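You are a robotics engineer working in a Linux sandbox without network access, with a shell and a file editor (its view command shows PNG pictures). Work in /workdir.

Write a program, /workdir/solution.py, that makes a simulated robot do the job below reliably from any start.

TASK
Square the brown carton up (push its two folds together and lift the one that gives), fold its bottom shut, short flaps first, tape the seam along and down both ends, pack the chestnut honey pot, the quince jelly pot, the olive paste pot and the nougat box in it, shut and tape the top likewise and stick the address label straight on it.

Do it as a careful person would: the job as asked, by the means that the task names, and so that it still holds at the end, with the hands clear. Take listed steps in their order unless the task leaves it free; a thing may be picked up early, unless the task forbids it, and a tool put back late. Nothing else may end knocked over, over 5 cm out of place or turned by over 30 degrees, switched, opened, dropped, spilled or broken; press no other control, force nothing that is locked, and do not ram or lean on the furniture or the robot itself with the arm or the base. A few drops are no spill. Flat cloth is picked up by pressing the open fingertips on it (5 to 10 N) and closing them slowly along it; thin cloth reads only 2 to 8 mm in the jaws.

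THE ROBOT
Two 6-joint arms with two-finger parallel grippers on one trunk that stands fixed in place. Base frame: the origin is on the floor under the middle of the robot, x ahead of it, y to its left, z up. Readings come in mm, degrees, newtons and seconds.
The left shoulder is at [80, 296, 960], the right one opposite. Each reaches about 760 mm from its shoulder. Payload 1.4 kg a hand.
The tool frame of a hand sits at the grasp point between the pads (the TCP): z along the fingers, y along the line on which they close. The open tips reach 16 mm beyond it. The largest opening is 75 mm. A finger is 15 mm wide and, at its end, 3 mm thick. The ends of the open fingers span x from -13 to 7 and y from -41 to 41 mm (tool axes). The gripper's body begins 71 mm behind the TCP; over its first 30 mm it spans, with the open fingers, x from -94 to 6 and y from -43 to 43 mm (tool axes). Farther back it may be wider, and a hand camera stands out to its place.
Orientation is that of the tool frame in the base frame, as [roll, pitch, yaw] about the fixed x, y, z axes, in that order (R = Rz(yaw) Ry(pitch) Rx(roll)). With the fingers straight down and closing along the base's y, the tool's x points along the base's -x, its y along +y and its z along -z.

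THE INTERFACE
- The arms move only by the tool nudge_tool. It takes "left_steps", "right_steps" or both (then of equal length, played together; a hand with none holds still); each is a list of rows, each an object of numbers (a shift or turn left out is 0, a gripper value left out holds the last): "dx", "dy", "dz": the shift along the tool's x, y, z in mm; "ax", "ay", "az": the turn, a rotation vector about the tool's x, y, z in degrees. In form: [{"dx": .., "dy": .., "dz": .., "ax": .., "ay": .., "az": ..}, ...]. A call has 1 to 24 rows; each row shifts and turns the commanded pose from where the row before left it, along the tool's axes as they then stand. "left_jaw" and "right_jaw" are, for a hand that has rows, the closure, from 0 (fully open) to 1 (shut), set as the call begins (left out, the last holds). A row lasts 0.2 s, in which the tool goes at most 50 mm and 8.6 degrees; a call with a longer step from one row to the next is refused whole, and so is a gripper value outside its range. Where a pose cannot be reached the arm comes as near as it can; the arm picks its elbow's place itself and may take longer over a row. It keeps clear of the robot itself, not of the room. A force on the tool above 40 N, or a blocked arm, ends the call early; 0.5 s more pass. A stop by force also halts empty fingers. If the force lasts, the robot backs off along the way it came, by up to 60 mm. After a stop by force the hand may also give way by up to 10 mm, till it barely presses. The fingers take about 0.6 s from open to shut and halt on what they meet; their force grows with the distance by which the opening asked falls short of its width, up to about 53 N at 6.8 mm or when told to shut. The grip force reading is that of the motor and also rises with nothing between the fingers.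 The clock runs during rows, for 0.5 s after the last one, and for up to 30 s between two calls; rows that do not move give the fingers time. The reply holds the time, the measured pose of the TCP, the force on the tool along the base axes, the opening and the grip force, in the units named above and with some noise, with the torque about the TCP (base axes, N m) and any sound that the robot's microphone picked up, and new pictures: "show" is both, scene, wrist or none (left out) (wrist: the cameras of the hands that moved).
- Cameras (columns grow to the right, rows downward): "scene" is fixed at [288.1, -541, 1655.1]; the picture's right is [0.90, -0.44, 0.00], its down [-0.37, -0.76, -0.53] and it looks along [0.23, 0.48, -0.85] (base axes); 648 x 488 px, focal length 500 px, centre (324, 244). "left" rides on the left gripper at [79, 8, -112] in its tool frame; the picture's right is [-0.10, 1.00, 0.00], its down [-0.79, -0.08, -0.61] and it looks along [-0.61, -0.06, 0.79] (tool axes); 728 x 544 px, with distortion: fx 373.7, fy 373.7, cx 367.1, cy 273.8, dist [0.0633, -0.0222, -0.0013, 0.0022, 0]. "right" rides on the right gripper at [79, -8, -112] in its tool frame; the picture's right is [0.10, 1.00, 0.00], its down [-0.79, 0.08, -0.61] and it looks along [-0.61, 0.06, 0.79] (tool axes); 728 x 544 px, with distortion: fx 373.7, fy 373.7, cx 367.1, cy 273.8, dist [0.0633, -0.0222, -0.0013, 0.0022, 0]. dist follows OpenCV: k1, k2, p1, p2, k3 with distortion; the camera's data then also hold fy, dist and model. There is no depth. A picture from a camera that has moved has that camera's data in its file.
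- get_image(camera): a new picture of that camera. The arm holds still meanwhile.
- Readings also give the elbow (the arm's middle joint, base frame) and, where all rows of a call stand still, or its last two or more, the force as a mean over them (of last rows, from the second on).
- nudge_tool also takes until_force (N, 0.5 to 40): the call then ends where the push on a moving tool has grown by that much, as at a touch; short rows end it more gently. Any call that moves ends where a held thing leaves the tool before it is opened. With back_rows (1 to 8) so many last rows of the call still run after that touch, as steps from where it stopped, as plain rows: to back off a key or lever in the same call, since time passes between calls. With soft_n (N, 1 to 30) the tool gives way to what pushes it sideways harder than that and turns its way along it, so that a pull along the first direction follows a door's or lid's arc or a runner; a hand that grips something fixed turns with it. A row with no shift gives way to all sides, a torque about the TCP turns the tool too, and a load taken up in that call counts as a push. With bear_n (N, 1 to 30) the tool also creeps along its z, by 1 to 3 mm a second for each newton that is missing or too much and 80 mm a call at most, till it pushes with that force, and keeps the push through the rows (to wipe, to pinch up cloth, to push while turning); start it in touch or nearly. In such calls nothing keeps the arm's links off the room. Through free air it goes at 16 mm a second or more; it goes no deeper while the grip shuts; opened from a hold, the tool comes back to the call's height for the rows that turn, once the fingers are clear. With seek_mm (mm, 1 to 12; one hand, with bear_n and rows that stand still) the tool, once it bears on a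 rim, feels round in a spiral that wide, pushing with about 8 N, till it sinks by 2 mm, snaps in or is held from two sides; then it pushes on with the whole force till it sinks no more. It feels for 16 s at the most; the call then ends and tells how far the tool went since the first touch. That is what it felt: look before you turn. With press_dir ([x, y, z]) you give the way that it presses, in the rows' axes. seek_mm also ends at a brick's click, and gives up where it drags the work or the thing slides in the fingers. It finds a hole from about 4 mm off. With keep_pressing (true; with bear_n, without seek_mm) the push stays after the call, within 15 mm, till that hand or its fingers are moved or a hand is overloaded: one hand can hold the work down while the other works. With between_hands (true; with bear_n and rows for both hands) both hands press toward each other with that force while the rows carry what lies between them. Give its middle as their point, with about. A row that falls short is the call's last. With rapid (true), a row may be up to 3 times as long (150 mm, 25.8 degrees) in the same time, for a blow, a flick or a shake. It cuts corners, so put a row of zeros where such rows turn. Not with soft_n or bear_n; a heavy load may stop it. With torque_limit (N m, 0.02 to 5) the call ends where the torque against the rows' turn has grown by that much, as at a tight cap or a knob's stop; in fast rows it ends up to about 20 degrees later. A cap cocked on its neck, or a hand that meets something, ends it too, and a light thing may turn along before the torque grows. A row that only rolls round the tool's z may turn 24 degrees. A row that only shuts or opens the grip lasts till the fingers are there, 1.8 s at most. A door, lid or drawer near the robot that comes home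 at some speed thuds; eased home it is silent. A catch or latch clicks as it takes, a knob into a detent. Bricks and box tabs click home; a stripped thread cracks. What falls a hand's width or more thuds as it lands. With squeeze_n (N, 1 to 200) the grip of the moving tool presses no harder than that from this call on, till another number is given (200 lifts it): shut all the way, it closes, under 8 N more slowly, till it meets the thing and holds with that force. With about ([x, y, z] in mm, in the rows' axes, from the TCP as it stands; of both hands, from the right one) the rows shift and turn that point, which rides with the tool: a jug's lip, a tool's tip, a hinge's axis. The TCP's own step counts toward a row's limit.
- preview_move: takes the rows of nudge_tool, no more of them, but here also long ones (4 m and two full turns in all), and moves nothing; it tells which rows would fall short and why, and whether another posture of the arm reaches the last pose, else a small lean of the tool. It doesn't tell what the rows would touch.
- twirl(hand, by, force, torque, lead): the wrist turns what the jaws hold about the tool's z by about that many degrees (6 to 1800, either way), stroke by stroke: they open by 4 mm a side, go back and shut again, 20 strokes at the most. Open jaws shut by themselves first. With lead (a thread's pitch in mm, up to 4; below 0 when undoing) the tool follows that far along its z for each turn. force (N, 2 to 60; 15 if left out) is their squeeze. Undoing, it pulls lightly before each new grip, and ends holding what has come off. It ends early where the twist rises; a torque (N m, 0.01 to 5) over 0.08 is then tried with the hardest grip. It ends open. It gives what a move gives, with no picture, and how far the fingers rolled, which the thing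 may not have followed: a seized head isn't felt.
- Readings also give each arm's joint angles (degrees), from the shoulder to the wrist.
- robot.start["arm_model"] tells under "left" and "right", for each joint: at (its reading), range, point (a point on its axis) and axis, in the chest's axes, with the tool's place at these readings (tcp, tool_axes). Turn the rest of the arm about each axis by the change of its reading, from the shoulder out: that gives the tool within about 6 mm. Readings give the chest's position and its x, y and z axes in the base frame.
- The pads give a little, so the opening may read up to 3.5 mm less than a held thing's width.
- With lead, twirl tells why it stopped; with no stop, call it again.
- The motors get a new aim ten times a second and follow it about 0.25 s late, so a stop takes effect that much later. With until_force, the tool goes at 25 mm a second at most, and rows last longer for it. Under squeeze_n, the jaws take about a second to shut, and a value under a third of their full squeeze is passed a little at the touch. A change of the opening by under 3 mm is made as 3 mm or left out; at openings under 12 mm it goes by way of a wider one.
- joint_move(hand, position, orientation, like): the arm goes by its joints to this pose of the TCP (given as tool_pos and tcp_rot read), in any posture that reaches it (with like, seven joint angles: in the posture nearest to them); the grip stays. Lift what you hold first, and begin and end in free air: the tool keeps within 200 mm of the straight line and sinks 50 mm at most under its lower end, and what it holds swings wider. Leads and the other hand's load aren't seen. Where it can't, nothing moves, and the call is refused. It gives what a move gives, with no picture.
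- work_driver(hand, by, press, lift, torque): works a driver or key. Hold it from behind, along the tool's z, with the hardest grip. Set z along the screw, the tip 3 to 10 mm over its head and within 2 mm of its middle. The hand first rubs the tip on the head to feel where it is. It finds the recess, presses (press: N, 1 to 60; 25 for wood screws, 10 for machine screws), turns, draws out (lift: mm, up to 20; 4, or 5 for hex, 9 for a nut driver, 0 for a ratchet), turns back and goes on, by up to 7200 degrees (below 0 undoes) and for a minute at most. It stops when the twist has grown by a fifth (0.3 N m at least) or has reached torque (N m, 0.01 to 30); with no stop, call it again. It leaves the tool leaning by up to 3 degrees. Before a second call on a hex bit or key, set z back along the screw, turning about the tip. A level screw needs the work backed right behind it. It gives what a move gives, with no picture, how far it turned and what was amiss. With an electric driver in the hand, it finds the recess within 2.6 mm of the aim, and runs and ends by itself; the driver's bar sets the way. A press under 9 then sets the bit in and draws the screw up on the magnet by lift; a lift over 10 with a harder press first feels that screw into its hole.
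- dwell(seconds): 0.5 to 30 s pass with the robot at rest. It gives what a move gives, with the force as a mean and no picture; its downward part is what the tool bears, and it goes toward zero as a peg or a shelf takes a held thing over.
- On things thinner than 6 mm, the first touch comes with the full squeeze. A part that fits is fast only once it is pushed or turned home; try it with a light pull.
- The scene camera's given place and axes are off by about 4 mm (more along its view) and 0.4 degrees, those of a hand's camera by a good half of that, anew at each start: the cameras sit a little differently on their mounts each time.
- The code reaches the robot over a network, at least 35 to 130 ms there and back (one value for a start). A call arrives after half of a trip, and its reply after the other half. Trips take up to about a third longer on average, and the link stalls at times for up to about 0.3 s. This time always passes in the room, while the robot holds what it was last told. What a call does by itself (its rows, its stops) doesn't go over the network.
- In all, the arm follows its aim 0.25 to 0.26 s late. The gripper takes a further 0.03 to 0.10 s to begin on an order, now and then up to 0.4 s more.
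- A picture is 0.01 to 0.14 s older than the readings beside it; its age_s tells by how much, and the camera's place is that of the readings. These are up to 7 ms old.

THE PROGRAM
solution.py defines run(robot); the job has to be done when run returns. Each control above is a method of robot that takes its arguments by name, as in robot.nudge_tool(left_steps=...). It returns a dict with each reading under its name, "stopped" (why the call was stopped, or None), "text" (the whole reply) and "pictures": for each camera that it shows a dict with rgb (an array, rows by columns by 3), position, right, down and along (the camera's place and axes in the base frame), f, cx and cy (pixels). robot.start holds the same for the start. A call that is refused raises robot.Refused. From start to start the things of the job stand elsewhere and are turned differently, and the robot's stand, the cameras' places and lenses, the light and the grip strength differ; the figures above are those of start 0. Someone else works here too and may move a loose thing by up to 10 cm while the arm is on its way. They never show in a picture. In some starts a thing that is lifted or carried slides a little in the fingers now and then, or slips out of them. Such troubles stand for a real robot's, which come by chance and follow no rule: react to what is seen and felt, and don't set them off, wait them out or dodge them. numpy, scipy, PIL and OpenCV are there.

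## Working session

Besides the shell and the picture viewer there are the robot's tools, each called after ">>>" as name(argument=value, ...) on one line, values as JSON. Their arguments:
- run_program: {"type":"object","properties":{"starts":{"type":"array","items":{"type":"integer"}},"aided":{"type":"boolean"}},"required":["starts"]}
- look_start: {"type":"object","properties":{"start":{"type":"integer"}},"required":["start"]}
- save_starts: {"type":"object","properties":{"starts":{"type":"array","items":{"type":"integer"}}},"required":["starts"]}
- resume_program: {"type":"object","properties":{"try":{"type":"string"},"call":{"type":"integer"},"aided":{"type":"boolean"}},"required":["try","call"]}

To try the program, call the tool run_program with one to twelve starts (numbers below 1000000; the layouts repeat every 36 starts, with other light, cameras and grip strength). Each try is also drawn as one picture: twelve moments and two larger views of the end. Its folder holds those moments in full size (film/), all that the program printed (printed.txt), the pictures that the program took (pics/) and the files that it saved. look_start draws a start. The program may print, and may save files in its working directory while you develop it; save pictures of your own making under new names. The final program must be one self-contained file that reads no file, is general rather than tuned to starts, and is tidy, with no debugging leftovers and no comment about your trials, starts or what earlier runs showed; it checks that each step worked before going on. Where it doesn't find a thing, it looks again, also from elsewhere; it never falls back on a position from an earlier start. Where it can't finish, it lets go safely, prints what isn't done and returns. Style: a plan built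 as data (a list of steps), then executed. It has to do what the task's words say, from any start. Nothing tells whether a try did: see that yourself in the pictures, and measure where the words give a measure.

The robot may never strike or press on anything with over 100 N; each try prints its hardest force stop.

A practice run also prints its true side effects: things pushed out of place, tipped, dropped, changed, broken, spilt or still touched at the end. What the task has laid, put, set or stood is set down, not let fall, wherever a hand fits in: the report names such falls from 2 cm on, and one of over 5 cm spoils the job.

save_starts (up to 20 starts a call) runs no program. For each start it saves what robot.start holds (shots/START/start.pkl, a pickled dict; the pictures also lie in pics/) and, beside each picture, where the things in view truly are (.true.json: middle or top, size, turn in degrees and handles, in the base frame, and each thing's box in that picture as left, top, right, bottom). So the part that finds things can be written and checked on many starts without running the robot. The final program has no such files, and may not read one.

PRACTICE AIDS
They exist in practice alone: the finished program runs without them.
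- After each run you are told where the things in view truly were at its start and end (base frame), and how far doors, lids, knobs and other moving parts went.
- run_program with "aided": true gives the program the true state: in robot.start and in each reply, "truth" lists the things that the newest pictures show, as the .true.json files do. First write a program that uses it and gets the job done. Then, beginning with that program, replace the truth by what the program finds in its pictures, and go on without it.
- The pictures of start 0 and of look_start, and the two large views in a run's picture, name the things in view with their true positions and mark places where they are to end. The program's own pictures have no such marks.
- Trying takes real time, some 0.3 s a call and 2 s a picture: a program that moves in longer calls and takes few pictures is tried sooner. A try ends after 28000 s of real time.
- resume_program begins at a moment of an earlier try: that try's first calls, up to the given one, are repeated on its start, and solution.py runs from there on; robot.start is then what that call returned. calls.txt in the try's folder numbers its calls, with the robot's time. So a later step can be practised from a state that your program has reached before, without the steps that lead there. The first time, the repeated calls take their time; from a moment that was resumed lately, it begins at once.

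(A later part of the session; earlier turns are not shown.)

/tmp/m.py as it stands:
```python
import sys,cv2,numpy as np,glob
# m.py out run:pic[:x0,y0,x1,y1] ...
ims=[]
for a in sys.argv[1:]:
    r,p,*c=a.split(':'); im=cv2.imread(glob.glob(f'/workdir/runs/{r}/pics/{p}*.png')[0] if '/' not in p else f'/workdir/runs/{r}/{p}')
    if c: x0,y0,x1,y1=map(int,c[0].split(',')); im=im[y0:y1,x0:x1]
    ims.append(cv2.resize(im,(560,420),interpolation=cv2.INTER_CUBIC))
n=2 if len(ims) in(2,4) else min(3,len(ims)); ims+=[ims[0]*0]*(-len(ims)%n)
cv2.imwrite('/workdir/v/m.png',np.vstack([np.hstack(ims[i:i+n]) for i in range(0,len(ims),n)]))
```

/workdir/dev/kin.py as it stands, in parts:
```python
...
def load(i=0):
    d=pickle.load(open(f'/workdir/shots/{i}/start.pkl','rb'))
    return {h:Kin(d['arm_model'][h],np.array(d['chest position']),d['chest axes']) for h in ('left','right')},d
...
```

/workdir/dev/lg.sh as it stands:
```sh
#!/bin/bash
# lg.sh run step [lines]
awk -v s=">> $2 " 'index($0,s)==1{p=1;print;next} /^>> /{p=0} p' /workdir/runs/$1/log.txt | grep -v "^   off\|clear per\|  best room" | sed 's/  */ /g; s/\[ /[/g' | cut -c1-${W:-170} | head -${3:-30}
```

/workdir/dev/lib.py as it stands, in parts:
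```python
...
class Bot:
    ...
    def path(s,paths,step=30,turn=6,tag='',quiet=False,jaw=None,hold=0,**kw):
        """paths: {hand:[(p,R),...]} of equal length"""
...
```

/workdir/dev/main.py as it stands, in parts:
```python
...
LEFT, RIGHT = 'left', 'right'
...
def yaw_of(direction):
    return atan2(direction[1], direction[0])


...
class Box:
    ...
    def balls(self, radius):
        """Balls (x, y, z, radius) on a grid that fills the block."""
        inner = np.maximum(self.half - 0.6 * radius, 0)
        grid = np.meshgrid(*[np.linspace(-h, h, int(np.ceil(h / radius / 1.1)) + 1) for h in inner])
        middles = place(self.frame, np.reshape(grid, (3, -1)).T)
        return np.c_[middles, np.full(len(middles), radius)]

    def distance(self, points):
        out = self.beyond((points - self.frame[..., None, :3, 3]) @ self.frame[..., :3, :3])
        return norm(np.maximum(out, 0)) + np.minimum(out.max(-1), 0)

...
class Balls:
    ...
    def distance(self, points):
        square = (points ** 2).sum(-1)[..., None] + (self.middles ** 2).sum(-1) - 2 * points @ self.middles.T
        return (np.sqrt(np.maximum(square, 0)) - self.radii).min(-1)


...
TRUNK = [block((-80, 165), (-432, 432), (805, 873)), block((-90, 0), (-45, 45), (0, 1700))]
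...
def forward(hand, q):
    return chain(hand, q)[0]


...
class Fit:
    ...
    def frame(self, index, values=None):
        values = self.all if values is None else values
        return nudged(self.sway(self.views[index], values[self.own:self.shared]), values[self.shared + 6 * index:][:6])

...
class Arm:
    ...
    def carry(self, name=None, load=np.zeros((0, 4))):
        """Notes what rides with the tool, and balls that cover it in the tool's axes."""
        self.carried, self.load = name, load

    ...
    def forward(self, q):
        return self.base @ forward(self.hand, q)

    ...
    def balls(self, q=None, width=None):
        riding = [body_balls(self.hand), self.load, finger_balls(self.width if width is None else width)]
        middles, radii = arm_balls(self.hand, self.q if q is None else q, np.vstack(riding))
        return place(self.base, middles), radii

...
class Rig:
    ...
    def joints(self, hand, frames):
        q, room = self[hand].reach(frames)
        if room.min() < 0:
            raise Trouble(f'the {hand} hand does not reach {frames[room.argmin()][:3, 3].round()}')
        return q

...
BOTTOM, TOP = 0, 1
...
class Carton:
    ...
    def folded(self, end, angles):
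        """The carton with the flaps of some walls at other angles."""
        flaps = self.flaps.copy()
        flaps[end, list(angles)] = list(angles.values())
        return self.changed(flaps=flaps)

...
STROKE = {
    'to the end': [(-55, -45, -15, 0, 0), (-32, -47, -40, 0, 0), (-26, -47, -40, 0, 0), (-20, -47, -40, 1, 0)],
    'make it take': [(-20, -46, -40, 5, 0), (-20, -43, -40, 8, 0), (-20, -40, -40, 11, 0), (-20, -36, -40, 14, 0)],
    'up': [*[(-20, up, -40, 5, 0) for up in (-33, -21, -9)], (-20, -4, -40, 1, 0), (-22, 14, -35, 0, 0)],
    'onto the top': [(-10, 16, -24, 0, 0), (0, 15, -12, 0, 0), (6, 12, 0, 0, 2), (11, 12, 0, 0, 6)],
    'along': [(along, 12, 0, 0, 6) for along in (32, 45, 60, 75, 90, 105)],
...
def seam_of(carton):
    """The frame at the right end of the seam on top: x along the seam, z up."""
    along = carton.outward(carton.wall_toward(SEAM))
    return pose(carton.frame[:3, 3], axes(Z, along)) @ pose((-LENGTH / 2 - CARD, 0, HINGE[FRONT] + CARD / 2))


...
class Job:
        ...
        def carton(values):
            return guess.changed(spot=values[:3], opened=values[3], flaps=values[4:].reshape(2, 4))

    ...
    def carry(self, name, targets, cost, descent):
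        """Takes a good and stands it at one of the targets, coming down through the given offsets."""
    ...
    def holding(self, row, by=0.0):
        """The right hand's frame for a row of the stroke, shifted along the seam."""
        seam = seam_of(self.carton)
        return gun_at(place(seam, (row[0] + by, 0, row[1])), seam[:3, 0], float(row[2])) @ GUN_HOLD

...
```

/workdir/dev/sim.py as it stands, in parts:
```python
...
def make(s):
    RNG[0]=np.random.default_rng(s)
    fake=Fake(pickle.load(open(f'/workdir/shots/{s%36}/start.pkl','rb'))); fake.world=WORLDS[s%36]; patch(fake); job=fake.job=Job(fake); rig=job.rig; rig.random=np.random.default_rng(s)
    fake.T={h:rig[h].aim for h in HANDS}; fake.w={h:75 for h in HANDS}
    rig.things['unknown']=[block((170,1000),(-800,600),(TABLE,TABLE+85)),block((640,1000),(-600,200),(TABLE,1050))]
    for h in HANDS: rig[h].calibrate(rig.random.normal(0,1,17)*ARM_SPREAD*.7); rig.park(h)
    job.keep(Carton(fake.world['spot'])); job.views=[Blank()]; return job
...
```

```bash
cd /workdir && python /tmp/m.py 092_start96:479_scene 092_start96:497_scene 092_start96:499_right 092_start96:517_scene 092_start96:519_right 092_start96:521_right; W=200 dev/lg.sh 092_start96 9 100 | tail -4
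```

```text
tape seen left 0.92
tape seen right 0.92
 [end] #438 bB90 fB90 lB90 rB90 C[452,-132,851] y120 t90 lw90 bT1 lT0
== 9 call 438 t844.1
```

View /workdir/v/m.png

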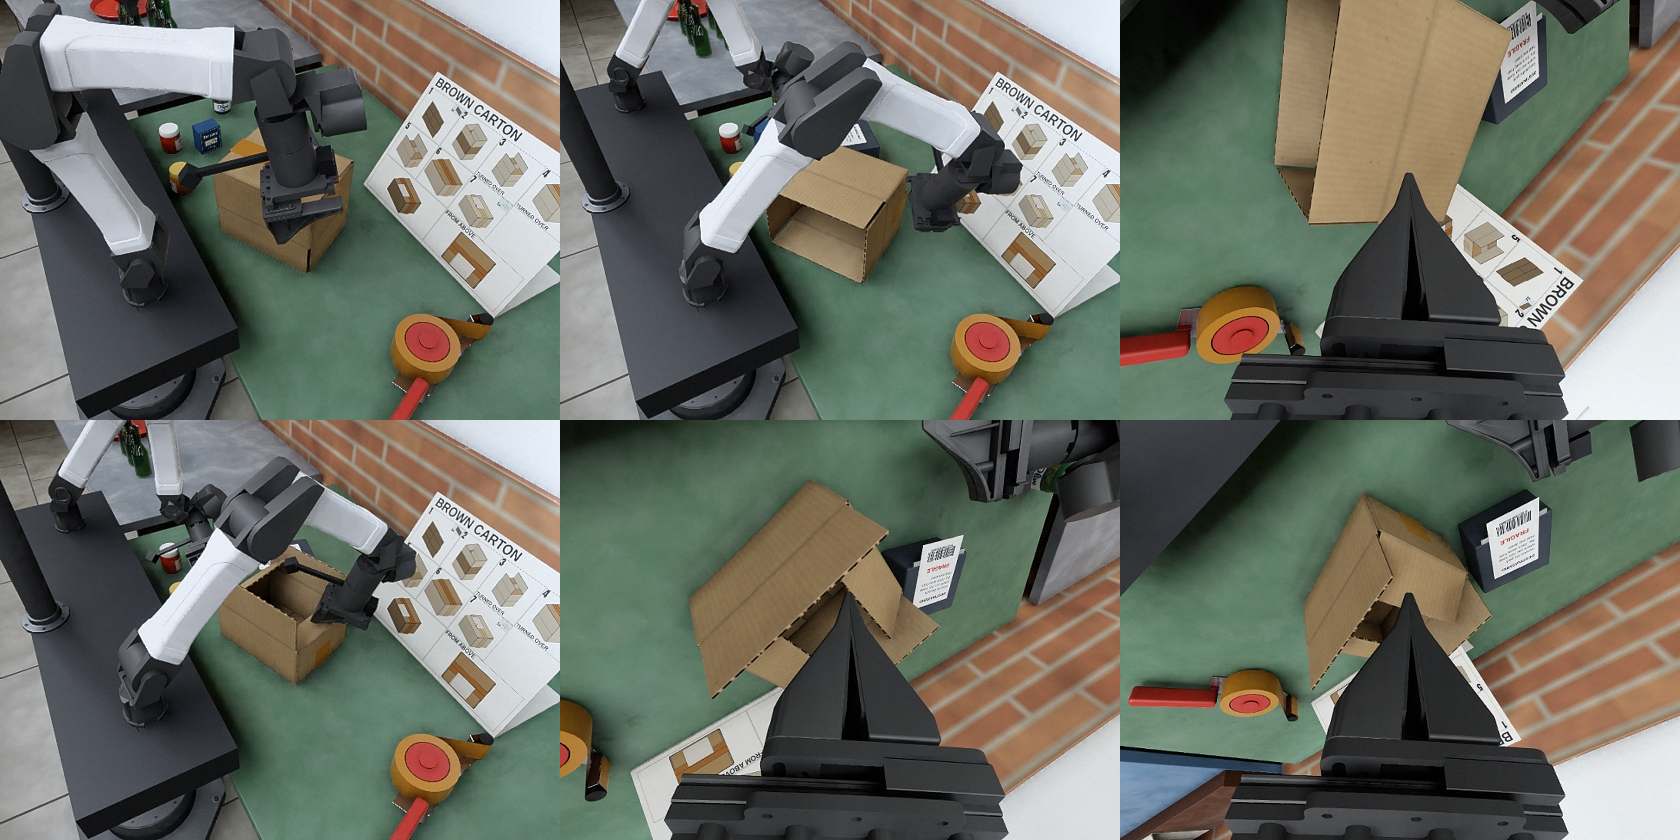

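```bash
cd /workdir && cat dev/auto.sh; dev/auto.sh "('092_start96',9,11)"; sed -i 's/^def run/WATCH[0]=1\ndef run/' solution.py; cat solution.py
```

```text
#!/bin/bash
cat > /workdir/solution.py <<F
import os; os.environ['OPENBLAS_NUM_THREADS']='1'
import sys; sys.path.insert(0,'/workdir/dev')
from runner import *
def run(robot): auto(robot,$1)
F
import os; os.environ['OPENBLAS_NUM_THREADS']='1'
import sys; sys.path.insert(0,'/workdir/dev')
from runner import *
WATCH[0]=1
def run(robot): auto(robot,('092_start96',9,11))
```

>>> resume_program(try="092_start96", call=438, aided=true)

```text
start 96: the program ran to its end; ended at 946 s after 74 calls; force stops 1, the hardest at 40 N; side effects: none; picture: runs/094_start96/film.png
truly, at the start (base frame, mm): brown carton middle [301.0, -122.0, 722.0], turned -98.0 degrees; chestnut honey pot middle [230.0, 46.0, 753.0], turned -109.0 degrees; brown carton inside top [257.0, -116.0, 803.0], turned -98.0 degrees; quince jelly pot middle [258.0, 206.0, 753.0], turned 69.0 degrees; olive paste pot middle [371.0, 58.0, 753.0], turned 168.0 degrees; nougat box middle [344.0, 169.0, 755.0], turned -174.0 degrees; address label middle [483.0, 36.0, 795.0], turned -103.0 degrees; brown carton left wall middle [305.0, -92.0, 728.0], turned to 2.0 degrees (shut 90.0, open 0.0); brown carton left top flap middle [392.0, -105.0, 728.0], turned to 0.0 degrees (shut 90.0, open 0.0); brown carton left bottom flap middle [219.0, -80.0, 728.0], turned to 0.0 degrees (shut 90.0, open 0.0); brown carton front top flap middle [392.0, -135.0, 722.0], turned to 0.0 degrees (shut 90.0, open 0.0); brown carton front bottom flap middle [211.0, -110.0, 722.0], turned to 0.0 degrees (shut 90.0, open 0.0); brown carton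 back wall middle [279.0, -281.0, 731.0], turned to 178.0 degrees (shut 90.0, open 0.0); brown carton back top flap middle [369.0, -293.0, 731.0], turned to 0.0 degrees (shut 90.0, open 0.0); brown carton back bottom flap middle [189.0, -268.0, 731.0], turned to 0.0 degrees (shut 90.0, open 0.0); brown carton right wall middle [275.0, -311.0, 725.0], turned to 2.0 degrees (shut 90.0, open 0.0)
truly, at the end (base frame, mm): brown carton middle [288.0, -131.0, 772.0], turned 110.0 degrees; chestnut honey pot middle [230.0, 46.0, 753.0], turned -109.0 degrees; brown carton inside top [365.0, -103.0, 728.0], turned 110.0 degrees; quince jelly pot middle [258.0, 206.0, 753.0], turned 69.0 degrees; olive paste pot middle [443.0, 309.0, 753.0], turned -15.0 degrees; nougat box middle [344.0, 169.0, 755.0], turned -174.0 degrees; address label middle [483.0, 36.0, 795.0], turned -104.0 degrees; brown carton front top flap middle [289.0, -131.0, 864.0], turned to 0.3 degrees (shut 90.0, open 0.0); brown carton left top flap middle [394.0, -181.0, 848.0], turned to 45.4 degrees (shut 90.0, open 0.0); brown carton left wall middle [404.0, -208.0, 772.0], turned to 90.0 degrees (shut 90.0, open 0.0); red tape gun middle [422.0, -581.0, 749.0], turned 23.0 degrees; brown carton left bottom flap middle [390.0, -170.0, 725.0], turned to 89.8 degrees (shut 90.0, open 0.0); brown carton back top flap middle [443.0, -74.0, 864.0], turned to -0.9 degrees (shut 90.0, open 0.0); brown carton front bottom flap middle [326.0, -117.0, 722.0], turned to 90.1 degrees (shut 90.0, open 0.0); brown carton right top flap middle [332.0, -13.0, 857.0], turned to 23.2 degrees (shut 90.0, open 0.0); small sauce bottle middle [340.0, 729.0, 800.0], turned -90.0 degrees
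truly, parts that move: brown carton left wall turns from 90 (shut) to 0 (open) degrees: 2 at the start, 2 to 131.9 on the way, 90 at the end; brown carton left top flap turns from 90 (shut) to 0 (open) degrees: 0 at the start, 0 to 83 on the way, 45.4 at the end; brown carton left bottom flap turns from 90 (shut) to 0 (open) degrees: 0 at the start, -0.4 to 98.5 on the way, 89.8 at the end; brown carton front top flap turns from 90 (shut) to 0 (open) degrees: 0 at the start, -2 to 2.3 on the way, 0.3 at the end; brown carton front bottom flap turns from 90 (shut) to 0 (open) degrees: 0 at the start, -1.5 to 90.3 on the way, 90.1 at the end; brown carton back wall turns from 90 (shut) to 0 (open) degrees: 178 at the start, 48.1 to 178 on the way, 90 at the end; brown carton back top flap turns from 90 (shut) to 0 (open) degrees: 0 at the start, -4.9 to 2.7 on the way, -0.9 at the end; brown carton back bottom flap turns from 90 (shut) to 0 (open) degrees: 0 at the start, -74.4 to 90.3 on the way, 90.1 at the end
('092_start96', 9, 11) 844.1 844.2
done 135s cpu7
```

```bash
cd /workdir && W=210 dev/lg.sh 094_start96 10 50 | sed 's/bB90 //;s/fB90 //;s/lB90 //;s/rB90 //'
```

```text
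>> 10 turn it upright 0s
right [12.5 17.6 43.1] [376.2 -321.7 853.3] [55.9 78.4 -26.9] [-3.4 45.5 -89. ]
left [19.1 16.2 13.1] [259. -94.6 858.8] [47.2 -57.7 -66.7] [-16.5 -97. -17.8]
 [0 [-4. 4. -1.] [-2. 1. -1.]] #443 C[452,-132,851] y120 t90 lw90 bT1 fT0 lT0
 [1 [-1. -1. 1.] [-0. -1. -1.]] #445 C[453,-132,851] y120 t90 lw90 bT1 fT0 lT0
 [1 [-1. 2. -1.] [-1. -1. -3.]] #447 C[453,-133,852] y120 t90 lw90 bT1 fT0 lT0
 [1 [-1. 2. -2.] [3. -5. -1.]] #449 C[452,-132,851] y120 t90 lw90 bT1 fT0 lT0
 [2 [-0. 1. -0.] [5. -6. 1.]] #451 C[451,-131,855] y120 t89 lw90 bT1 fT0 lT0
 [3 [-3. 1. -2.] [3. -4. 4.]] #453 C[451,-133,847] y120 t72 lw90 bT1 fT0 lT0 rT0
 [4 [-3. 0. 0.] [3. -5. -2.]] #455 C[384,-182,779] y121 t21 lw90 bT1 fT0 lT0 rT0
 [5 [-3. -1. 4.] [3. -6. -3.]] #457 C[382,-182,785] y121 t14 lw90 bT1 fT0 lT0 rT0
 [6 [-1. 1. 1.] [1. -6. -1.]] #459 C[395,-168,786] y123 t14 lw90 bT1 fT0 lT0 rT0
 [7 [-2. 1. 1.] [-0. -6. -1.]] #461 C[412,-158,785] y123 t14 lw90 bT1 fT0 lT0 rT0
 [8 [-4. 2. 0.] [-0. -4. 0.]] #463 C[407,-161,782] y122 t4 lw90 bT1 fT0 lT0 rT0
 [9 [-2. 5. -7.] [-1. -2. 2.]] #465 C[397,-162,722] y123 t0 lw90 bT1 fT0 lT0 rT0
 [-2 [4. 3. 1.] [2. 7. 1.]] #467 C[394,-163,722] y122 t0 lw90 bT1 fT0 lT0 rT0
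 [-1 [2. -1. 2.] [7. 3. -1.]] #469 C[394,-163,722] y122 t0 lw90 bT1 lT0 rT0
 #472 v2 fit [391.4 -167.5 -147.8] o90 B[90 90 90 90] T[-1 0 2 0] q1.00/85
right [14. 20.3 30.9] [417.4 -300. 812.2] [56.7 78.2 -25.8] [-15.9 32.7 -93.2]
left [25. 13.3 22.1] [288.9 -76.9 816.3] [58.3 -58.9 -56. ] [-0.9 -95.6 -29.4]
 [0 [-3. 1. -2.] [-7. 1. -2.]] #476 C[394,-163,722] y122 t0 lw90 bT1 lT0 rT0
 [1 [-0. -2. 1.] [-2. -1. -1.]] #478 C[394,-164,722] y122 t0 lw90 bT1 fT0 lT0 rT0
 [1 [-1. 1. -0.] [-1. -2. -1.]] #480 C[395,-165,722] y122 t0 lw90 bT1 fT0 lT0 rT0
 [1 [-1. 2. -1.] [3. -7. 1.]] #482 C[395,-164,722] y123 t0 lw90 bT1 fT0 lT0 rT0
 [2 [-0. -0. 1.] [6. -8. 2.]] #484 C[389,-167,728] y122 t4 lw90 bT1 fT0 lT0 rT0
 [3 [-4. -0. -2.] [2. -6. 1.]] #486 C[353,-176,746] y121 t28 lw90 bT1 fT0 lT0 rT0
 [4 [-1. -0. 0.] [3. -7. -1.]] #488 C[294,-200,796] y122 t77 lw90 bT1 fT0 lT0 rT0
 [5 [-2. -1. 2.] [2. -9. -0.]] #490 C[286,-188,811] y122 t88 lw90 bT1 fT0 lT0 rT0
 [6 [-1. 1. 1.] [4. -7. -0.]] #492 C[296,-173,787] y120 t83 lw90 bT1 fT0 lT0 rT9
 [7 [-21. 12. -19.] [25. -24. -13.]] #494 C[279,-127,772] y114 t90 lw90 bT1 fT0 lT11 rT32
 [8 [-20. 18. -16.] [25. -28. -12.]] #496 C[277,-115,777] y115 t91 lw90 bT-1 fT0 lT14
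 STOP#497 stopped in row 11 (left hand): the force on the tool passed its limit at 40 N (the readings are from after the
RETRY stopped in row 11 (left hand): the force on the tool passed its limit at 40 N (the readings are from after the stop); the commanded pose is now the measured one
 #509 v3 fit [360.8 -106.2 -159.8] o90 B[90 90 90 90] T[0 42 0 24] q0.95/187
 [end] #512 C[288,-131,772] y110 t90 lw90 bT-1 fT0 lT45 rT23
== 10 call 512 t945.9
```

```bash
cd /workdir && for f in runs/08[5-9]_*/log.txt runs/09[0-2]_*/log.txt; do echo -n "$(echo $f | cut -d/ -f2): "; grep -E "\[(pinned|raised)\]" $f | grep -oE "(pinned|raised|bB-?[0-9]+|lw[0-9]+)" | tr '\n' ' ' | cut -c1-150; echo; done | grep pinned; diff dev/src_ctx14/f_square.py src/f_square.py | head -60
```

```text
088_start39: pinned bB-28 lw2 raised bB-15 lw100 
088_start46: pinned bB-22 lw2 raised bB-14 lw99 
088_start49: pinned bB-29 lw2 raised bB-13 lw101 
088_start53: pinned bB-16 lw2 raised bB-9 lw102 
088_start56: pinned bB-26 lw2 raised bB-25 
088_start60: pinned bB-29 lw2 raised bB-7 
088_start66: pinned bB-13 lw2 raised bB-9 lw111 
090_start102: pinned bB-23 lw2 raised bB-14 lw106 
090_start107: pinned bB-28 lw2 raised bB-2 lw108 
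090_start73: pinned bB-20 lw2 raised bB-11 lw105 
090_start75: pinned bB-27 lw2 raised bB-14 lw100 
090_start78: pinned bB-26 lw2 raised bB-20 lw3 pinned bB-22 lw3 raised bB-12 lw102 
090_start85: pinned bB-28 lw2 raised bB-7 lw102 
090_start91: pinned bB-25 lw2 raised bB-21 lw4 pinned bB-29 lw2 raised bB-4 lw105 
090_start96: pinned bB-24 lw2 raised bB-10 lw102 
092_start107: pinned bB-34 lw2 raised bB-1 lw108 
092_start118: pinned bB-33 lw2 raised bB-31 lw2 pinned bB-32 lw2 raised bB-29 lw2 pinned bB-30 lw2 raised bB-28 lw3 pinned bB-29 lw2 raised bB-24 lw3 
092_start138: pinned bB-30 lw2 raised bB-16 lw104 
092_start78: pinned bB-35 lw2 raised bB-11 lw97 
092_start91: pinned bB-41 lw2 raised bB-45 
092_start96: pinned bB-36 lw2 raised bB-9 lw104 
20,21c20,21
<         bending = [(-48.5 - FLAP * cos(angle), 2 + FLAP * sin(angle)) for angle in (0, 8, 20, 34, 49)]
<         points = [(x, -122, z) for x, z in [(-160, 40), (-141, 8), (-136, 0), *bending, (-145, 48)]]
---
>         bending = [(-48.5 - FLAP * cos(angle), 2 + FLAP * sin(angle)) for angle in (0, 8, 20, 34, 49, 64)]
>         points = [(x, -122, z) for x, z in [(-160, 40), (-141, 8), (-136, 0), *bending, (-140, 56)]]
29c29
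<         sweep = block((-108, 130), (-270, 180), (75, 190), flat_pose(*carton.spot))
---
>         sweep = block((-111, 130), (-270, 180), (75, 190), flat_pose(*carton.spot))
152c152
<         pushes = [ahead * carton.ahead + up * Z for ahead, up in ((0, 0), (0, -1), (4, 0), (5, 5), (5, 5), (5, 4), (6, 3), (0, 0))]
---
>         pushes = [ahead * carton.ahead + up * Z for ahead, up in ((0, 0), (0, -1), (4, 0), (5, 5), (5, 5), (5, 4), (6, 3), (6, 2), (0, 0))]
177c177
<             (0, 0), (0, -1), (6, 0), (8, 3), (8, 2), (8, 2), (8, 1), (6, 0), (4, 0), (4, 0), (4, 0))])
---
>             (0, -0.1), (0, -1), (6, 0), (8, 3), (8, 2), (8, 2), (8, 1), (6, 0), (4, 0), (4, 0), (4, 0))])
243d242
<         rig.park(LEFT)
244a244
>         rig.park(LEFT)
248a249
>                 self.bring_to(self.bench, 130)
```

```bash
cd /workdir && cat dev/sim.py; grep -n "TRUNK" -A6 src/a_geom.py | head -40; grep -n "def body_balls" -B2 -A32 src/a_geom.py
```

```text
"""whole plan on an ideal robot with known layouts: planning failures"""
import sys,io,contextlib,multiprocessing as mp
from dv import *
import dv
WORLDS=pickle.load(open('/workdir/dev/worlds.pkl','rb'))
class Blank:
    pass
class Fake:
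    Refused=KeyError
    def __init__(s,start): s.start=start; s.n=0; s.rows=0; s.pics=0
    def reply(s):
        r={'stopped':None,'text':'heard: rip'*(s.job.rig[RIGHT].carried=='gun'),'t':0}; s.n+=1
        for h in HANDS:
            r[h+'_tool_pos']=s.T[h][:3,3].tolist(); r[h+'_tcp_rot']=Rotation.from_matrix(s.T[h][:3,:3]).as_euler('xyz',degrees=True).tolist(); r[h+'_width']=s.w[h]; r[h+'_wrist_force']=[0,0,0]; r[h+'_gripper_force']=0
        return r
    def nudge_tool(s,**k):
        s.rows+=max(len(k.get(h+'_steps',[])) for h in HANDS)
        for h in HANDS:
            for r in k.get(h+'_steps',[]):
                d=vec(r['dx'],r['dy'],r['dz']); a=vec(r['ax'],r['ay'],r['az']); assert norm(d)<=50 and norm(a)<=8.6,r
                s.T[h]=s.T[h]@pose(d,turn(a))
            if h+'_jaw' in k:
                s.w[h]=75*(1-k[h+'_jaw'])
                if k[h+'_jaw']==1 and 'squeeze_n' in k:
                    p=s.job.rig[h].goal[:3,3][None]; d={n:min(b.distance(p)[0] for b in bs) for n,bs in s.job.rig.things.items() if bs}; n=min(d,key=d.get)
                    s.w[h]=0.2 if d[n]>8 else {'gun':21.8,'carton':2.9,NOUGAT:38.7,HONEY:51,OLIVE:51,QUINCE:51}.get(n,.2)
        return s.reply()
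    def dwell(s,**k): return s.reply()
    joint_move=dwell
class F2:
    def __init__(s,shape,guess,*a,**k): s.values=np.array(guess,float); s.quality=1; s.matched=100; s.doubt=s.values*0; s.values[:3]+=RNG[0].normal(0,(7,7,2.5) if len(guess)==12 else (3,3,.7) if len(guess)==3 else 0)*NOISE
NOISE=float(os.environ.get('NOISE',1)); RNG=[None]
def patch(fake):
    dv.Fit=main.Fit=F2; main.GIVE*=0; main.STICK*=0
    main.Rig.feel=lambda *a:7.0; main.swing_flaps=lambda c,*a:c; main.likeliest_place=lambda v,c,*a:c
    main.match=lambda views,marks,frames:np.ones(len(frames))
    def pic(s,c): fake.pics+=1; return Blank()
    main.Rig.picture=pic
    main.spot_gun=lambda *a:fake.job.gun if fake.job.gun is not None else fake.world['gun']
    main.spot_label=lambda *a:fake.world['label']; main.spot_leaflet=lambda *a:fake.world['leaflet']
    main.spot_good=lambda n,*a:fake.job.rig.things[n][0] if n in fake.job.rig.things else good_at(n,*fake.world['goods'][n])
    main.HOOK=lambda *a:None
    main.spot_flat_carton=lambda v:fake.job.carton.spot
    main.table_edge=lambda v,o,*a:-fake.world['front'] if o[0] else fake.world['side']
    if os.path.exists('/workdir/dev/simx.py'): exec(open('/workdir/dev/simx.py').read(),dict(globals(),fake=fake))
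def make(s):
    RNG[0]=np.random.default_rng(s)
    fake=Fake(pickle.load(open(f'/workdir/shots/{s%36}/start.pkl','rb'))); fake.world=WORLDS[s%36]; patch(fake); job=fake.job=Job(fake); rig=job.rig; rig.random=np.random.default_rng(s)
    fake.T={h:rig[h].aim for h in HANDS}; fake.w={h:75 for h in HANDS}
    rig.things['unknown']=[block((170,1000),(-800,600),(TABLE,TABLE+85)),block((640,1000),(-600,200),(TABLE,1050))]
    for h in HANDS: rig[h].calibrate(rig.random.normal(0,1,17)*ARM_SPREAD*.7); rig.park(h)
    job.keep(Carton(fake.world['spot'])); job.views=[Blank()]; return job
def one(s,plan=None,verbose=False):
    out=io.StringIO(); t=time.time(); msg='ok'
    with contextlib.redirect_stdout(sys.stdout if verbose else out):
        job=make(s); marks=[]
        for name,f,*a in (plan or PLAN[1:int(os.environ.get("UNTIL",99))]):
            print('>>',name,job.rig.robot.n,round(time.time()-t,1))
            try: job.attempt(f,*a)
            except Trouble as e:
                msg=f'{name}: {e} @'+'/'.join(x.name for x in traceback.extract_tb(e.__traceback__)[1:-1]); break
    open(f'/tmp/sim_{s}.txt','w').write(out.getvalue()); rb=job.rig.robot; st=''
    for l in out.getvalue().split('\n'):
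        if l.startswith('>>'): st=[k for k,p in enumerate(PLAN) if p[0] in l][0]
        if l.startswith('RETRY'): msg+=f' |{st}:'+l[6:].replace('the ','').replace(' hand has no room at','').replace('  ',' ')
    return f"{s} {msg} [{rb.n}c {rb.rows}r {rb.pics}p {time.time()-t:.0f}s aside{out.getvalue().count('aside')} b{job.bench.astype(int)} p{job.packing.astype(int)}]"
if __name__=='__main__':
    S=[int(a) for a in sys.argv[1:]] or range(36)
    if len(S)==1: print(one(S[0],verbose=True))
    else:
        with mp.Pool(2) as p:
            for r in p.imap(one,S): print(r,flush=True)
219:TRUNK = [block((-80, 165), (-432, 432), (805, 873)), block((-90, 0), (-45, 45), (0, 1700))]
220-
221-
222-def shoulder_axis(hand):
223-    return vec(60, -300 * SIDE[hand], 960)
224-
225-
299-
300-
301:def body_balls(hand):
302-    y = -8 * SIDE[hand]
303-    return np.array([(x, side, -83, 13) for x in (-82, -57, -31, -6) for side in (-32, 0, 32)]
304-                    + [(-44, 0, z, 30) for z in (-112, -138, -166)] + [(-80, 0, -105, 16), (88, y, -121, 17)]
305-                    + [(x, y, -126, 8) for x in (0, 18, 36, 54, 70)])
306-
307-
308-UPPER, LOWER, RIDING = slice(0, 4), slice(4, 11), slice(11, None)
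309-
310-
311-def arm_balls(hand, q, on_tool):
312-    """Middles (..., n, 3) and radii of balls over the upper arm, the lower arm and what rides on the tool."""
313-    tool, (shoulder, elbow, knee, joint, middle, motor) = chain(hand, q)
314-    links = ([shoulder + (elbow - shoulder) * k for k in (0.3, 0.5, 0.75, 1)]
315-             + [knee + (joint - knee) * k for k in (0.15, 0.4, 0.6, 0.8, 1)] + [(joint + middle) / 2, motor])
316-    riding = on_tool[:, :3] @ np.swapaxes(tool[..., :3, :3], -1, -2) + tool[..., None, :3, 3]
317-    radii = np.r_[[42, 38, 40, 62, 44, 36, 36, 36, 44, 34, 39], on_tool[:, 3]]
318-    return np.concatenate([np.stack(links, -2), riding], -2), radii
```

```bash
cd /workdir && cat src/i_tape.py; W=260 dev/lg.sh 092_start78 21 2000 | awk '{k=$0; gsub(/[0-9.-]+/,"",k); if(k!=p || $1=="row") print; p=k}' | tail -42 | head -40
```

```text
    # ---- the tape

    def find_gun(self):
        rig, views = self.rig, [self.rig.picture('scene')]
        for y in (-520, -400, -640, -250):
            gun = spot_gun(views) if self.gun is None else self.gun
            target = vec(450, y, TABLE) if gun is None else place(gun, (-140, 45, 0))
            views += filter(None, [rig.look(RIGHT, target, vec(0.3, (y + 520) / 400, -1), 330)])
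            self.gun = spot_gun(views)
            if self.gun is not None and len(views) > 1:
                rig.things['gun'], self.views = gun_boxes(self.gun), views
                return
        raise Trouble('the tape gun is not to be seen')

    def turn_gun(self, goal):
        """Takes the gun by its handle and slides it over the table till it lies at the goal."""
        rig, random, count = self.rig, self.rig.random, 2000
        lean, along = random.uniform(-35, 35, count), random.uniform(-270, -195, count)
        grips = gun_grasp(lean, random.choice([0, 180], count), along)
        ways = np.array([self.gun, self.gun, *between(self.gun, goal, 30, 12), goal]) @ grips[:, None]
        ways[:, [0, -1]] = ways[:, [0, -1]] @ pose(-55 * Z)
        way = ways[rig.choose(RIGHT, ways, 0.5 * np.abs(lean) + 0.3 * np.abs(along + 215), ['gun'], 55, [])]
        if not 17 < self.grasp(RIGHT, way[0], way[1], 55, 30) < 26:
            raise Trouble('the gun\'s handle is not in the fingers')
        rig.move({RIGHT: way[2:-1]}, twist=4)
        rig.settle({RIGHT: way[-2]})
        self.gun, rig.things['gun'] = goal, gun_boxes(goal)
        self.let_go(RIGHT, 55)

    def return_gun(self):
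        """Lays the gun as it lay before it was used."""
        for _ in range(3):
            self.find_gun()
            off = change_between(self.gun @ GUN_MIDDLE, self.gun_home @ GUN_MIDDLE)
            if norm(off[:3]) < 20 and norm(off[3:]) < 10:
                return
            self.turn_gun(self.gun_home)
        raise Trouble('the gun is not back in its place')

    def take_gun(self):
        """Takes the gun with the hand's camera toward the roller; turns it first if the wrist can't get round."""
        rig = self.rig
        for _ in range(3):
            self.find_gun()
            self.gun_home = self.gun if self.gun_home is None else self.gun_home
            if rig[RIGHT].reach(self.gun @ GUN_HOLD)[1] > 8:
                break
            moves, far = table_moves(place(self.gun, (-215, 32, 0)), 120, 30, range(0, 91, 5))
            goals = moves @ self.gun
            outlines = GUN_OUTLINE @ np.swapaxes(goals[:, :3, :3], 1, 2) + goals[:, None, :3, 3]
            gap = np.min([apart(outlines, corners) for corners in self.screens('gun')], 0)
            cost = (0.3 * far + 10 * np.maximum(16 - rig[RIGHT].reach(goals @ GUN_HOLD)[1], 0) + np.maximum(70 - gap, 0)
                    + np.maximum(self.front + 10 - outlines[..., 0].min(1), 0))
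            print('turn', change_between(self.gun @ GUN_MIDDLE, goals[cost.argmin()] @ GUN_MIDDLE), gap[cost.argmin()].round())
            self.turn_gun(goals[cost.argmin()])
        if not 17 < self.grasp(RIGHT, self.gun @ GUN_HOLD @ pose(-50 * Z), self.gun @ GUN_HOLD, 55, 200) < 26:
            raise Trouble('the gun\'s handle is not in the fingers')
        rig[RIGHT].carry('gun', gun_balls(GUN_IN_HAND))
        rig.shift(RIGHT, 60 * Z, step=10)

    def hold_shut(self, shut):
        """The left hand's open fingers press both long flaps down, near the seam's left end."""
        rig, seam, count = self.rig, seam_of(shut), 600
        slant, flip = rig.random.uniform(10, 55, (count, 1, 1)), rig.random.choice([-1, 1], (count, 1, 1))
        rotation = axes(-Z * cos(slant) - seam[:3, 0] * sin(slant), y=seam[:3, 1] * flip)
        ways = touching(place(seam, [(199, 0, height) for height in (85, 40, 0)]), Z, rotation)
        way = self.pick(LEFT, [self.carton, shut, shut], (ways, np.abs(slant.ravel() - 35)), 60)
        rig.travel(LEFT, way[0], jaws={LEFT: 75}, margin=15)
        rig.guide(LEFT, TIP)
        rig.glide({LEFT: way[0]})
        rig.glide({LEFT: way[1]}, step=7)
        rig.glide({LEFT: way[2]}, {LEFT: -6 * Z}, jaws={LEFT: 44}, squeeze_n=30)
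        rig.glide({LEFT: way[2]}, {LEFT: -12 * Z})
        self.keep(shut)

    def holding(self, row, by=0.0):
        """The right hand's frame for a row of the stroke, shifted along the seam."""
        seam = seam_of(self.carton)
        return gun_at(place(seam, (row[0] + by, 0, row[1])), seam[:3, 0], float(row[2])) @ GUN_HOLD

    def roll(self, rows, by=0.0):
        along = seam_of(self.carton)[:3, 0]
        for row in rows:
            missed = self.rig.glide({RIGHT: self.holding(row, by)}, {RIGHT: row[3] * along - row[4] * Z})[RIGHT]
            HOOK(self, row, missed)
            if abs(missed[:3] @ along) > 28:
                raise Trouble('the gun is held up')

    def roll_till(self, sound, rows, by, times):
        """Goes through rows till a sound has been heard more than so many times. Tells the last row."""
        for row in rows:
            self.roll([row], by)
            if self.rig.heard.count(sound) > times:
                break
        return row

    def roll_up_to_wall(self, rows):
        """Goes through rows and on till the roller bears on the end wall. Tells how far along the seam it went on."""
        self.roll(rows[:-1])
        return rows[-1][3] * self.rig.feel(RIGHT, self.holding(rows[-1]), rows[-1][3] * seam_of(self.carton)[:3, 0])

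    def beside_seam(self, end, need):
        """How the left fingertips come to hold the carton down where the gun can pass them; and the shut carton."""
        rig, count, shut = self.rig, 5000, self.carton.folded(end, dict.fromkeys(range(4), 90))
        rotation, lean = self.leaning(count, 0.6, vec(0.1, -0.4, -1))
        spots = place(seam_of(shut), rig.random.uniform((150, -70, 0), (200, -45, 0), (count, 3)))
        ways = np.stack([touching(spots + height * Z, Z, rotation) for height in (34, 0, 0, 0)], 1)
        passing = np.array([*map(self.holding, STROKE['round the edge'][:2] + STROKE['cut'][::3])])
        with rig.keeping_free([box for frame in passing for box in gun_boxes(frame @ GUN_IN_HAND)]):
            return ways[rig.choose(LEFT, ways, 0.2 * lean, ['carton'], 0, shut.boxes(), 25, need,
                                   other=rig.joints(RIGHT, passing))], shut

    def tape(self, holding_way):
        """Rolls the tape up the right end, along the seam and down the left end, and cuts it there.

        Tells whether it has stayed in one piece till then.
        """
        rig = self.rig
        rig.travel(RIGHT, self.holding(STROKE['to the end'][0]), step=25, twist=6)
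        rig.guide(RIGHT, GUN_IN_HAND[:3, 3])
        rig.heard.clear()
        wall = self.roll_up_to_wall(STROKE['to the end'])
        self.roll_till('rip', STROKE['make it take'], wall, 0)
        self.roll(STROKE['up'], wall)
        if 'rip' not in rig.heard:
            raise Trouble('the tape does not take')
        self.roll(STROKE['onto the top'], wall)
        self.roll(STROKE['along'])
        self.lift_off(LEFT)
        rig.park(LEFT)
        self.roll(STROKE['on'])
        rig.travel(LEFT, holding_way[0], jaws={LEFT: 0}, margin=15)
        self.press(LEFT, holding_way[:2], 12)
        wall = self.roll_up_to_wall(STROKE['round the edge'])
        self.roll(STROKE['down'], wall)
        torn = rig.heard.count('snap')
        lean = self.roll_till('snap', STROKE['cut'], wall, torn)[2]
        self.roll([(258, -42, lean - 3, 0, 0), (275, -37, 35, 0, 0)], wall)
        self.lift_off(LEFT)
        rig.park(LEFT)
        rig.shift(RIGHT, 90 * Z)
        print('rips', rig.heard.count('rip'), torn, rig.heard.count('snap'))
        return not torn

    def put_gun(self):
        rig, frame = self.rig, self.gun @ GUN_HOLD
        rig.travel(RIGHT, shifted(frame, 50 * Z), step=25, twist=6)
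        rig.guide(RIGHT, GUN_IN_HAND[:3, 3])
        for height in (25, 8, -2):
            rig.glide({RIGHT: shifted(frame, height * Z)})
        rig[RIGHT].carry()
        rig.move({RIGHT: frame}, jaws={RIGHT: 55}, hold=3)
        rig.back_off(RIGHT, 70)

    def seal(self, end):
        if end not in self.taped:
            try:
                holding_way, shut = self.beside_seam(end, 10)
            except NoRoom:
                self.bring_to(self.bench - (10, 15), 0)
                holding_way, shut = self.beside_seam(end, 2)
            ajar = self.carton
            self.take_gun()
            self.hold_shut(shut)
            if self.tape(holding_way):
                self.taped.add(end)
            self.put_gun()
            self.find_carton([RIGHT], shear=0.3, flaps=3, others=[ajar] * (end not in self.taped))
        if end not in self.taped or not all(map(self.tape_shows, HANDS)):
            self.taped.discard(end)
            raise Trouble('the tape does not run along the seam and down both ends')

    def tape_shows(self, hand):
        """Whether the tape is seen to run down the end wall on a hand's side."""
        rig, frame = self.rig, seam_of(self.carton)
        if hand == LEFT:
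            frame = frame @ pose((LENGTH + 2 * CARD) * X, spin(2, 180))
        leg, moves = [(0, y, z) for z in (-10, -20) for y in (-8, 8)], frame @ pose(np.outer(range(-10, 11, 5), Y))
        for sight in (vec(1, 0, -1), vec(1, .5, -.7), vec(1, -.5, -.7)):
            view = rig.look(hand, frame[:3, 3], frame[:3, :3] @ sight, 260)
            shows = view is not None and match([view], [('tape', leg, 1)], moves).max() > 0.75
            HOOK(self, 'taped', [view], frame)
            print('tape seen', hand, view and match([view], [('tape', leg, 1)], moves).max().round(2))
            if shows:
                break
        rig.park(hand)
        return shows
 row -20 -33 -40 | -11 1 -37 | F -4 -2 -7 | L 6 1 24 | 1
 row -20 -21 -40 | -10 1 -22 | F -5 -1 -7 | L 5 1 24 | 2
 row -20 -9 -40 | -10 1 -10 | F -6 -1 -7 | L 6 0 24 | 3
 row -20 -4 -40 | -13 1 -3 | F -5 -2 -5 | L 6 -1 23 | 3
 row -22 14 -35 | -10 2 16 | F -3 -2 -5 | L 6 0 24 | 3
 row -10 16 -24 | 4 4 16 | F -5 -3 -5 | L 5 1 24 | 3
 row 0 15 -12 | 13 3 16 | F -4 -3 -4 | L 5 1 24 | 3
 row 6 12 0 | 17 -4 15 | F -2 -2 1 | L 6 1 25 | 4
 row 11 12 0 | 17 -3 14 | F 1 1 4 | L 6 1 25 | 4
 row 32 12 0 | 23 -2 14 | F -2 -2 5 | L 6 0 24 | 5
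 row 45 12 0 | 38 -1 14 | F -3 -3 5 | L 6 1 23 | 5
 row 60 12 0 | 59 -1 14 | F -1 -1 4 | L 6 0 24 | 6
 row 75 12 0 | 76 0 14 | F -1 -2 2 | L 6 1 24 | 6
 row 90 12 0 | 90 1 14 | F -2 -2 4 | L 5 1 24 | 7
 row 105 12 0 | 105 1 13 | F -2 -3 3 | L 6 1 23 | 8
 row 125 12 10 | 130 1 14 | F -1 -3 2 | L 0 -3 2 | 9
 row 145 12 20 | 147 -1 14 | F -1 2 1 | L 0 -2 2 | 10
 row 165 12 30 | 166 1 14 | F 0 -1 6 | L -1 -2 1 | 11
 row 185 12 40 | 184 2 14 | F -4 2 4 | L -1 -2 2 | 12
 row 205 12 50 | 205 1 13 | F -3 3 3 | L 0 -3 2 | 13
 row 220 12 60 | 223 0 12 | F -3 2 4 | L 0 -2 2 | 14
 row 224 12 62 | 231 -4 12 | F -2 2 -1 | L 2 -1 27 | 14
 row 246 14 70 | 253 -3 8 | F -3 2 -2 | L 1 0 26 | 14
 row 248 -2 70 | 251 -1 -3 | F -2 2 -3 | L 2 -2 26 | 14
 feel [4.8 5.6 5.8 6.2] -5.145874272701351
 row 246 -9 70 | 239 0 -8 | F 3 0 -4 | L 3 -2 25 | 15
 row 246 -21 70 | 239 1 -19 | F 2 2 -1 | L 2 -1 26 | 16
 row 246 -33 70 | 239 1 -33 | F 2 1 -2 | L 2 -1 26 | 16
 #851 right hand out of reach, approached as far as the arm can: row 3 (row 3: the arm would meet the robot's body; short by 4.0 mm and 0.0 degrees)
 row 246 -45 70 | 241 0 -37 | F -2 2 2 | L 3 -1 23 | 17
 #855 right hand out of reach, approached as far as the arm can: row 1 (row 1: the arm would meet the robot's body; short by 6.0 mm and 3.0 degrees)
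 #1737 heard: snap, rip
 row 246 -45 60 | 237 4 -51 | F 5 -1 -6 | L 2 -2 23 | 18s
 row 258 -42 57 | 252 3 -43 | F -1 -1 -7 | L 2 -2 24 | 18s
 row 275 -37 35 | 262 5 -38 | F 4 -3 -6 | L 3 -2 23 | 18s
 #1743 heard: snap
rips 18 0 2
 #1754 v2 fit [398.2 -117.8 -147.2] o90 B[90 90 90 90] T[90 90 90 90] q0.90/151
tape seen left 0.92
tape seen right 0.92
```

```bash
cd /workdir && grep -l "robot's body" runs/08[5-9]*/log.txt runs/09*/log.txt | while read f; do echo $f $(awk '/^>>/{s=$2} /robot.s body/{print s}' $f | sort | uniq -c | tr '\n' ' '); done; cat > /tmp/t8.py <<'E'
import sys; sys.path.insert(0,'/workdir/dev')
from sim import *
import glob,re
job=make(6); rig=job.rig
for f in sorted(glob.glob('/workdir/runs/0[89]*/20.pkl')+glob.glob('/workdir/runs/0[89]*/*20.pkl'))[:0]: print(f)
E
ls runs/092_start78 | grep -v fc_ | tr '\n' ' '; grep -n "def restore" -A14 dev/dv.py; grep -n "def save" -A8 dev/dv.py; grep -n "GUN_HOLD\|GUN_IN_HAND\|def gun_at\|def gun_grasp" -A1 src/d_things.py | head -40
```

```text
runs/088_start46/log.txt 1 20
runs/088_start49/log.txt 1 21
runs/088_start60/log.txt 1 12
runs/090_start78/log.txt 1 21
runs/090_start85/log.txt 1 21
runs/092_start78/log.txt 295 21
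calls.txt ck_0.pkl ck_1.pkl ck_10.pkl ck_11.pkl ck_12.pkl ck_13.pkl ck_14.pkl ck_15.pkl ck_16.pkl ck_17.pkl ck_18.pkl ck_19.pkl ck_2.pkl ck_20.pkl ck_21.pkl ck_22.pkl ck_23.pkl ck_24.pkl ck_25.pkl ck_3.pkl ck_4.pkl ck_5.pkl ck_6.pkl ck_7.pkl ck_8.pkl ck_9.pkl film film.png log.txt pics printed.txt solution.py taped_1756.pkl taped_1759.pkl taped_1805.pkl taped_461.pkl taped_464.pkl 36:def restore(robot,run,name):
37-    job,n,truth=pickle.load(open(f'/workdir/runs/{run}/ck_{name}.pkl','rb')); job.rig.robot=Proxy(robot,n); job.rig.robot.truth=truth
38-    for a in job.rig.arms.values(): a.__dict__.setdefault('aim_known',True)
39-    job.__dict__.setdefault('gun',None); job.rig.__dict__.setdefault('heard',[]); c=job.carton
40-    if c is not None and 'tipped' not in c.__dict__: job.keep(Carton(np.r_[place(c.frame,c.folds()[:2].mean(0))[:2],yaw_of(c.frame[:3,2])],c.opened))
41-    return job
42-def begin(robot):
43-    rb=Proxy(robot); rb.truth={t['name']:t for t in robot.start.get('truth',[])}; return Job(rb)
44-def dump(obj,name):
45-    for v in obj.get('views',[]): v.likeness={}; v.colours=v.colours.astype(np.float16)
46-    pickle.dump(obj,open(name,'wb'))
47-    for v in obj.get('views',[]): v.colours=v.colours.astype(np.float32)
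48-def undump(name):
49-    obj=pickle.load(open(name,'rb'))
50-    for v in obj.get('views',[]): v.colours=v.colours.astype(np.float32)
33:def save(job,name):
34-    rb=job.rig.robot; job.rig.robot=None; keep={k:job.__dict__.pop(k) for k in ('views','fit') if k in job.__dict__}
35-    pickle.dump((job,rb.n,rb.truth),open(f'ck_{name}.pkl','wb')); job.rig.robot=rb; job.__dict__.update(keep); print(f'== {name} call {rb.n} t{rb.t}')
36-def restore(robot,run,name):
37-    job,n,truth=pickle.load(open(f'/workdir/runs/{run}/ck_{name}.pkl','rb')); job.rig.robot=Proxy(robot,n); job.rig.robot.truth=truth
38-    for a in job.rig.arms.values(): a.__dict__.setdefault('aim_known',True)
39-    job.__dict__.setdefault('gun',None); job.rig.__dict__.setdefault('heard',[]); c=job.carton
40-    if c is not None and 'tipped' not in c.__dict__: job.keep(Carton(np.r_[place(c.frame,c.folds()[:2].mean(0))[:2],yaw_of(c.frame[:3,2])],c.opened))
41-    return job
29:def gun_grasp(lean, roll=180.0, along=-190.0):
30-    """The tool frame on the handle, in the gun's axes."""
--
34:GUN_HOLD = gun_grasp(15)
35:GUN_IN_HAND = inverse(GUN_HOLD)
36-
--
38:def gun_at(point, way, lean):
39-    """The gun with its roller at a point, set to roll along a level way, its handle leaning ahead from upright."""
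```

```bash
cd /workdir && cat > /tmp/t8.py <<'E'
import sys; sys.path.insert(0,'/workdir/dev')
from dv import *
import glob,re
for f in sorted(glob.glob('/workdir/runs/0[89][0-9]*/ck_20.pkl')):
    if f.split('/')[3][:3]<'088': continue
    job,n,_=pickle.load(open(f,'rb')); rig=job.rig; job.carton=job.carton.folded(TOP,dict.fromkeys(range(4),90))
    rig[RIGHT].carry()
    q=rig.joints(RIGHT,job.holding(STROKE['down'][-1],-6)[None])[0]; m,r=rig[RIGHT].balls(q,22); d=TRUNK[0].distance(m)-r; k=d.argmin()
    L=open(f.replace('ck_20.pkl','log.txt')).read().split('>> 21')[-1].split('>> 22')[0]
    print(f.split('/')[3],job.carton.frame[:2,3],round(yaw_of(seam_of(job.carton)[:3,0])),'gap',d[k].round(),'ball',k-11,m[k],L.count("robot's body"))
print(rig[RIGHT].forward(q).round(2))
E
python /tmp/t8.py
```

```text
088_start46 [ 398.5 -122.6] 121 gap -26.0 ball 16 [155.5  13.3 863.7] 0
088_start49 [ 433.  -116.2] 113 gap 0.0 ball 13 [175.5 173.1 901.3] 1
088_start53 [ 420.1 -120.6] 122 gap -11.0 ball 5 [166.7 166.1 870.7] 0
088_start56 [ 420.3 -119. ] 120 gap -7.0 ball 2 [166.9 195.6 878.9] 0
090_start102 [ 458.6 -112.3] 122 gap -2.0 ball 13 [159.4 133.6 901.3] 0
090_start107 [469.5 -98. ] 123 gap -2.0 ball 13 [167.4 144.4 901.3] 0
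090_start73 [ 419.6 -119.5] 123 gap -15.0 ball 5 [161.3 162.7 870.7] 0
090_start75 [ 417.9 -123.6] 122 gap -15.0 ball 5 [162.4 161.1 870.7] 0
090_start78 [ 398.6 -116.8] 122 gap -26.0 ball 16 [153.6  15.5 863.7] 1
090_start85 [ 419.1 -121.8] 122 gap -14.0 ball 5 [163.7 163.1 870.7] 1
092_start107 [ 453.8 -115.9] 123 gap -2.0 ball 13 [152.4 127.3 901.3] 0
092_start138 [ 456.4 -113.5] 122 gap -2.0 ball 13 [157.8 133.2 901.3] 0
092_start78 [ 399.4 -116.5] 123 gap -26.0 ball 16 [151.3   9.8 863.7] 295
[[  0.3  -0.2   0.9 239.6]
 [ -0.9   0.3   0.3 130.4]
 [ -0.3  -0.9  -0.1 874.5]
 [  0.    0.    0.    1. ]]
```

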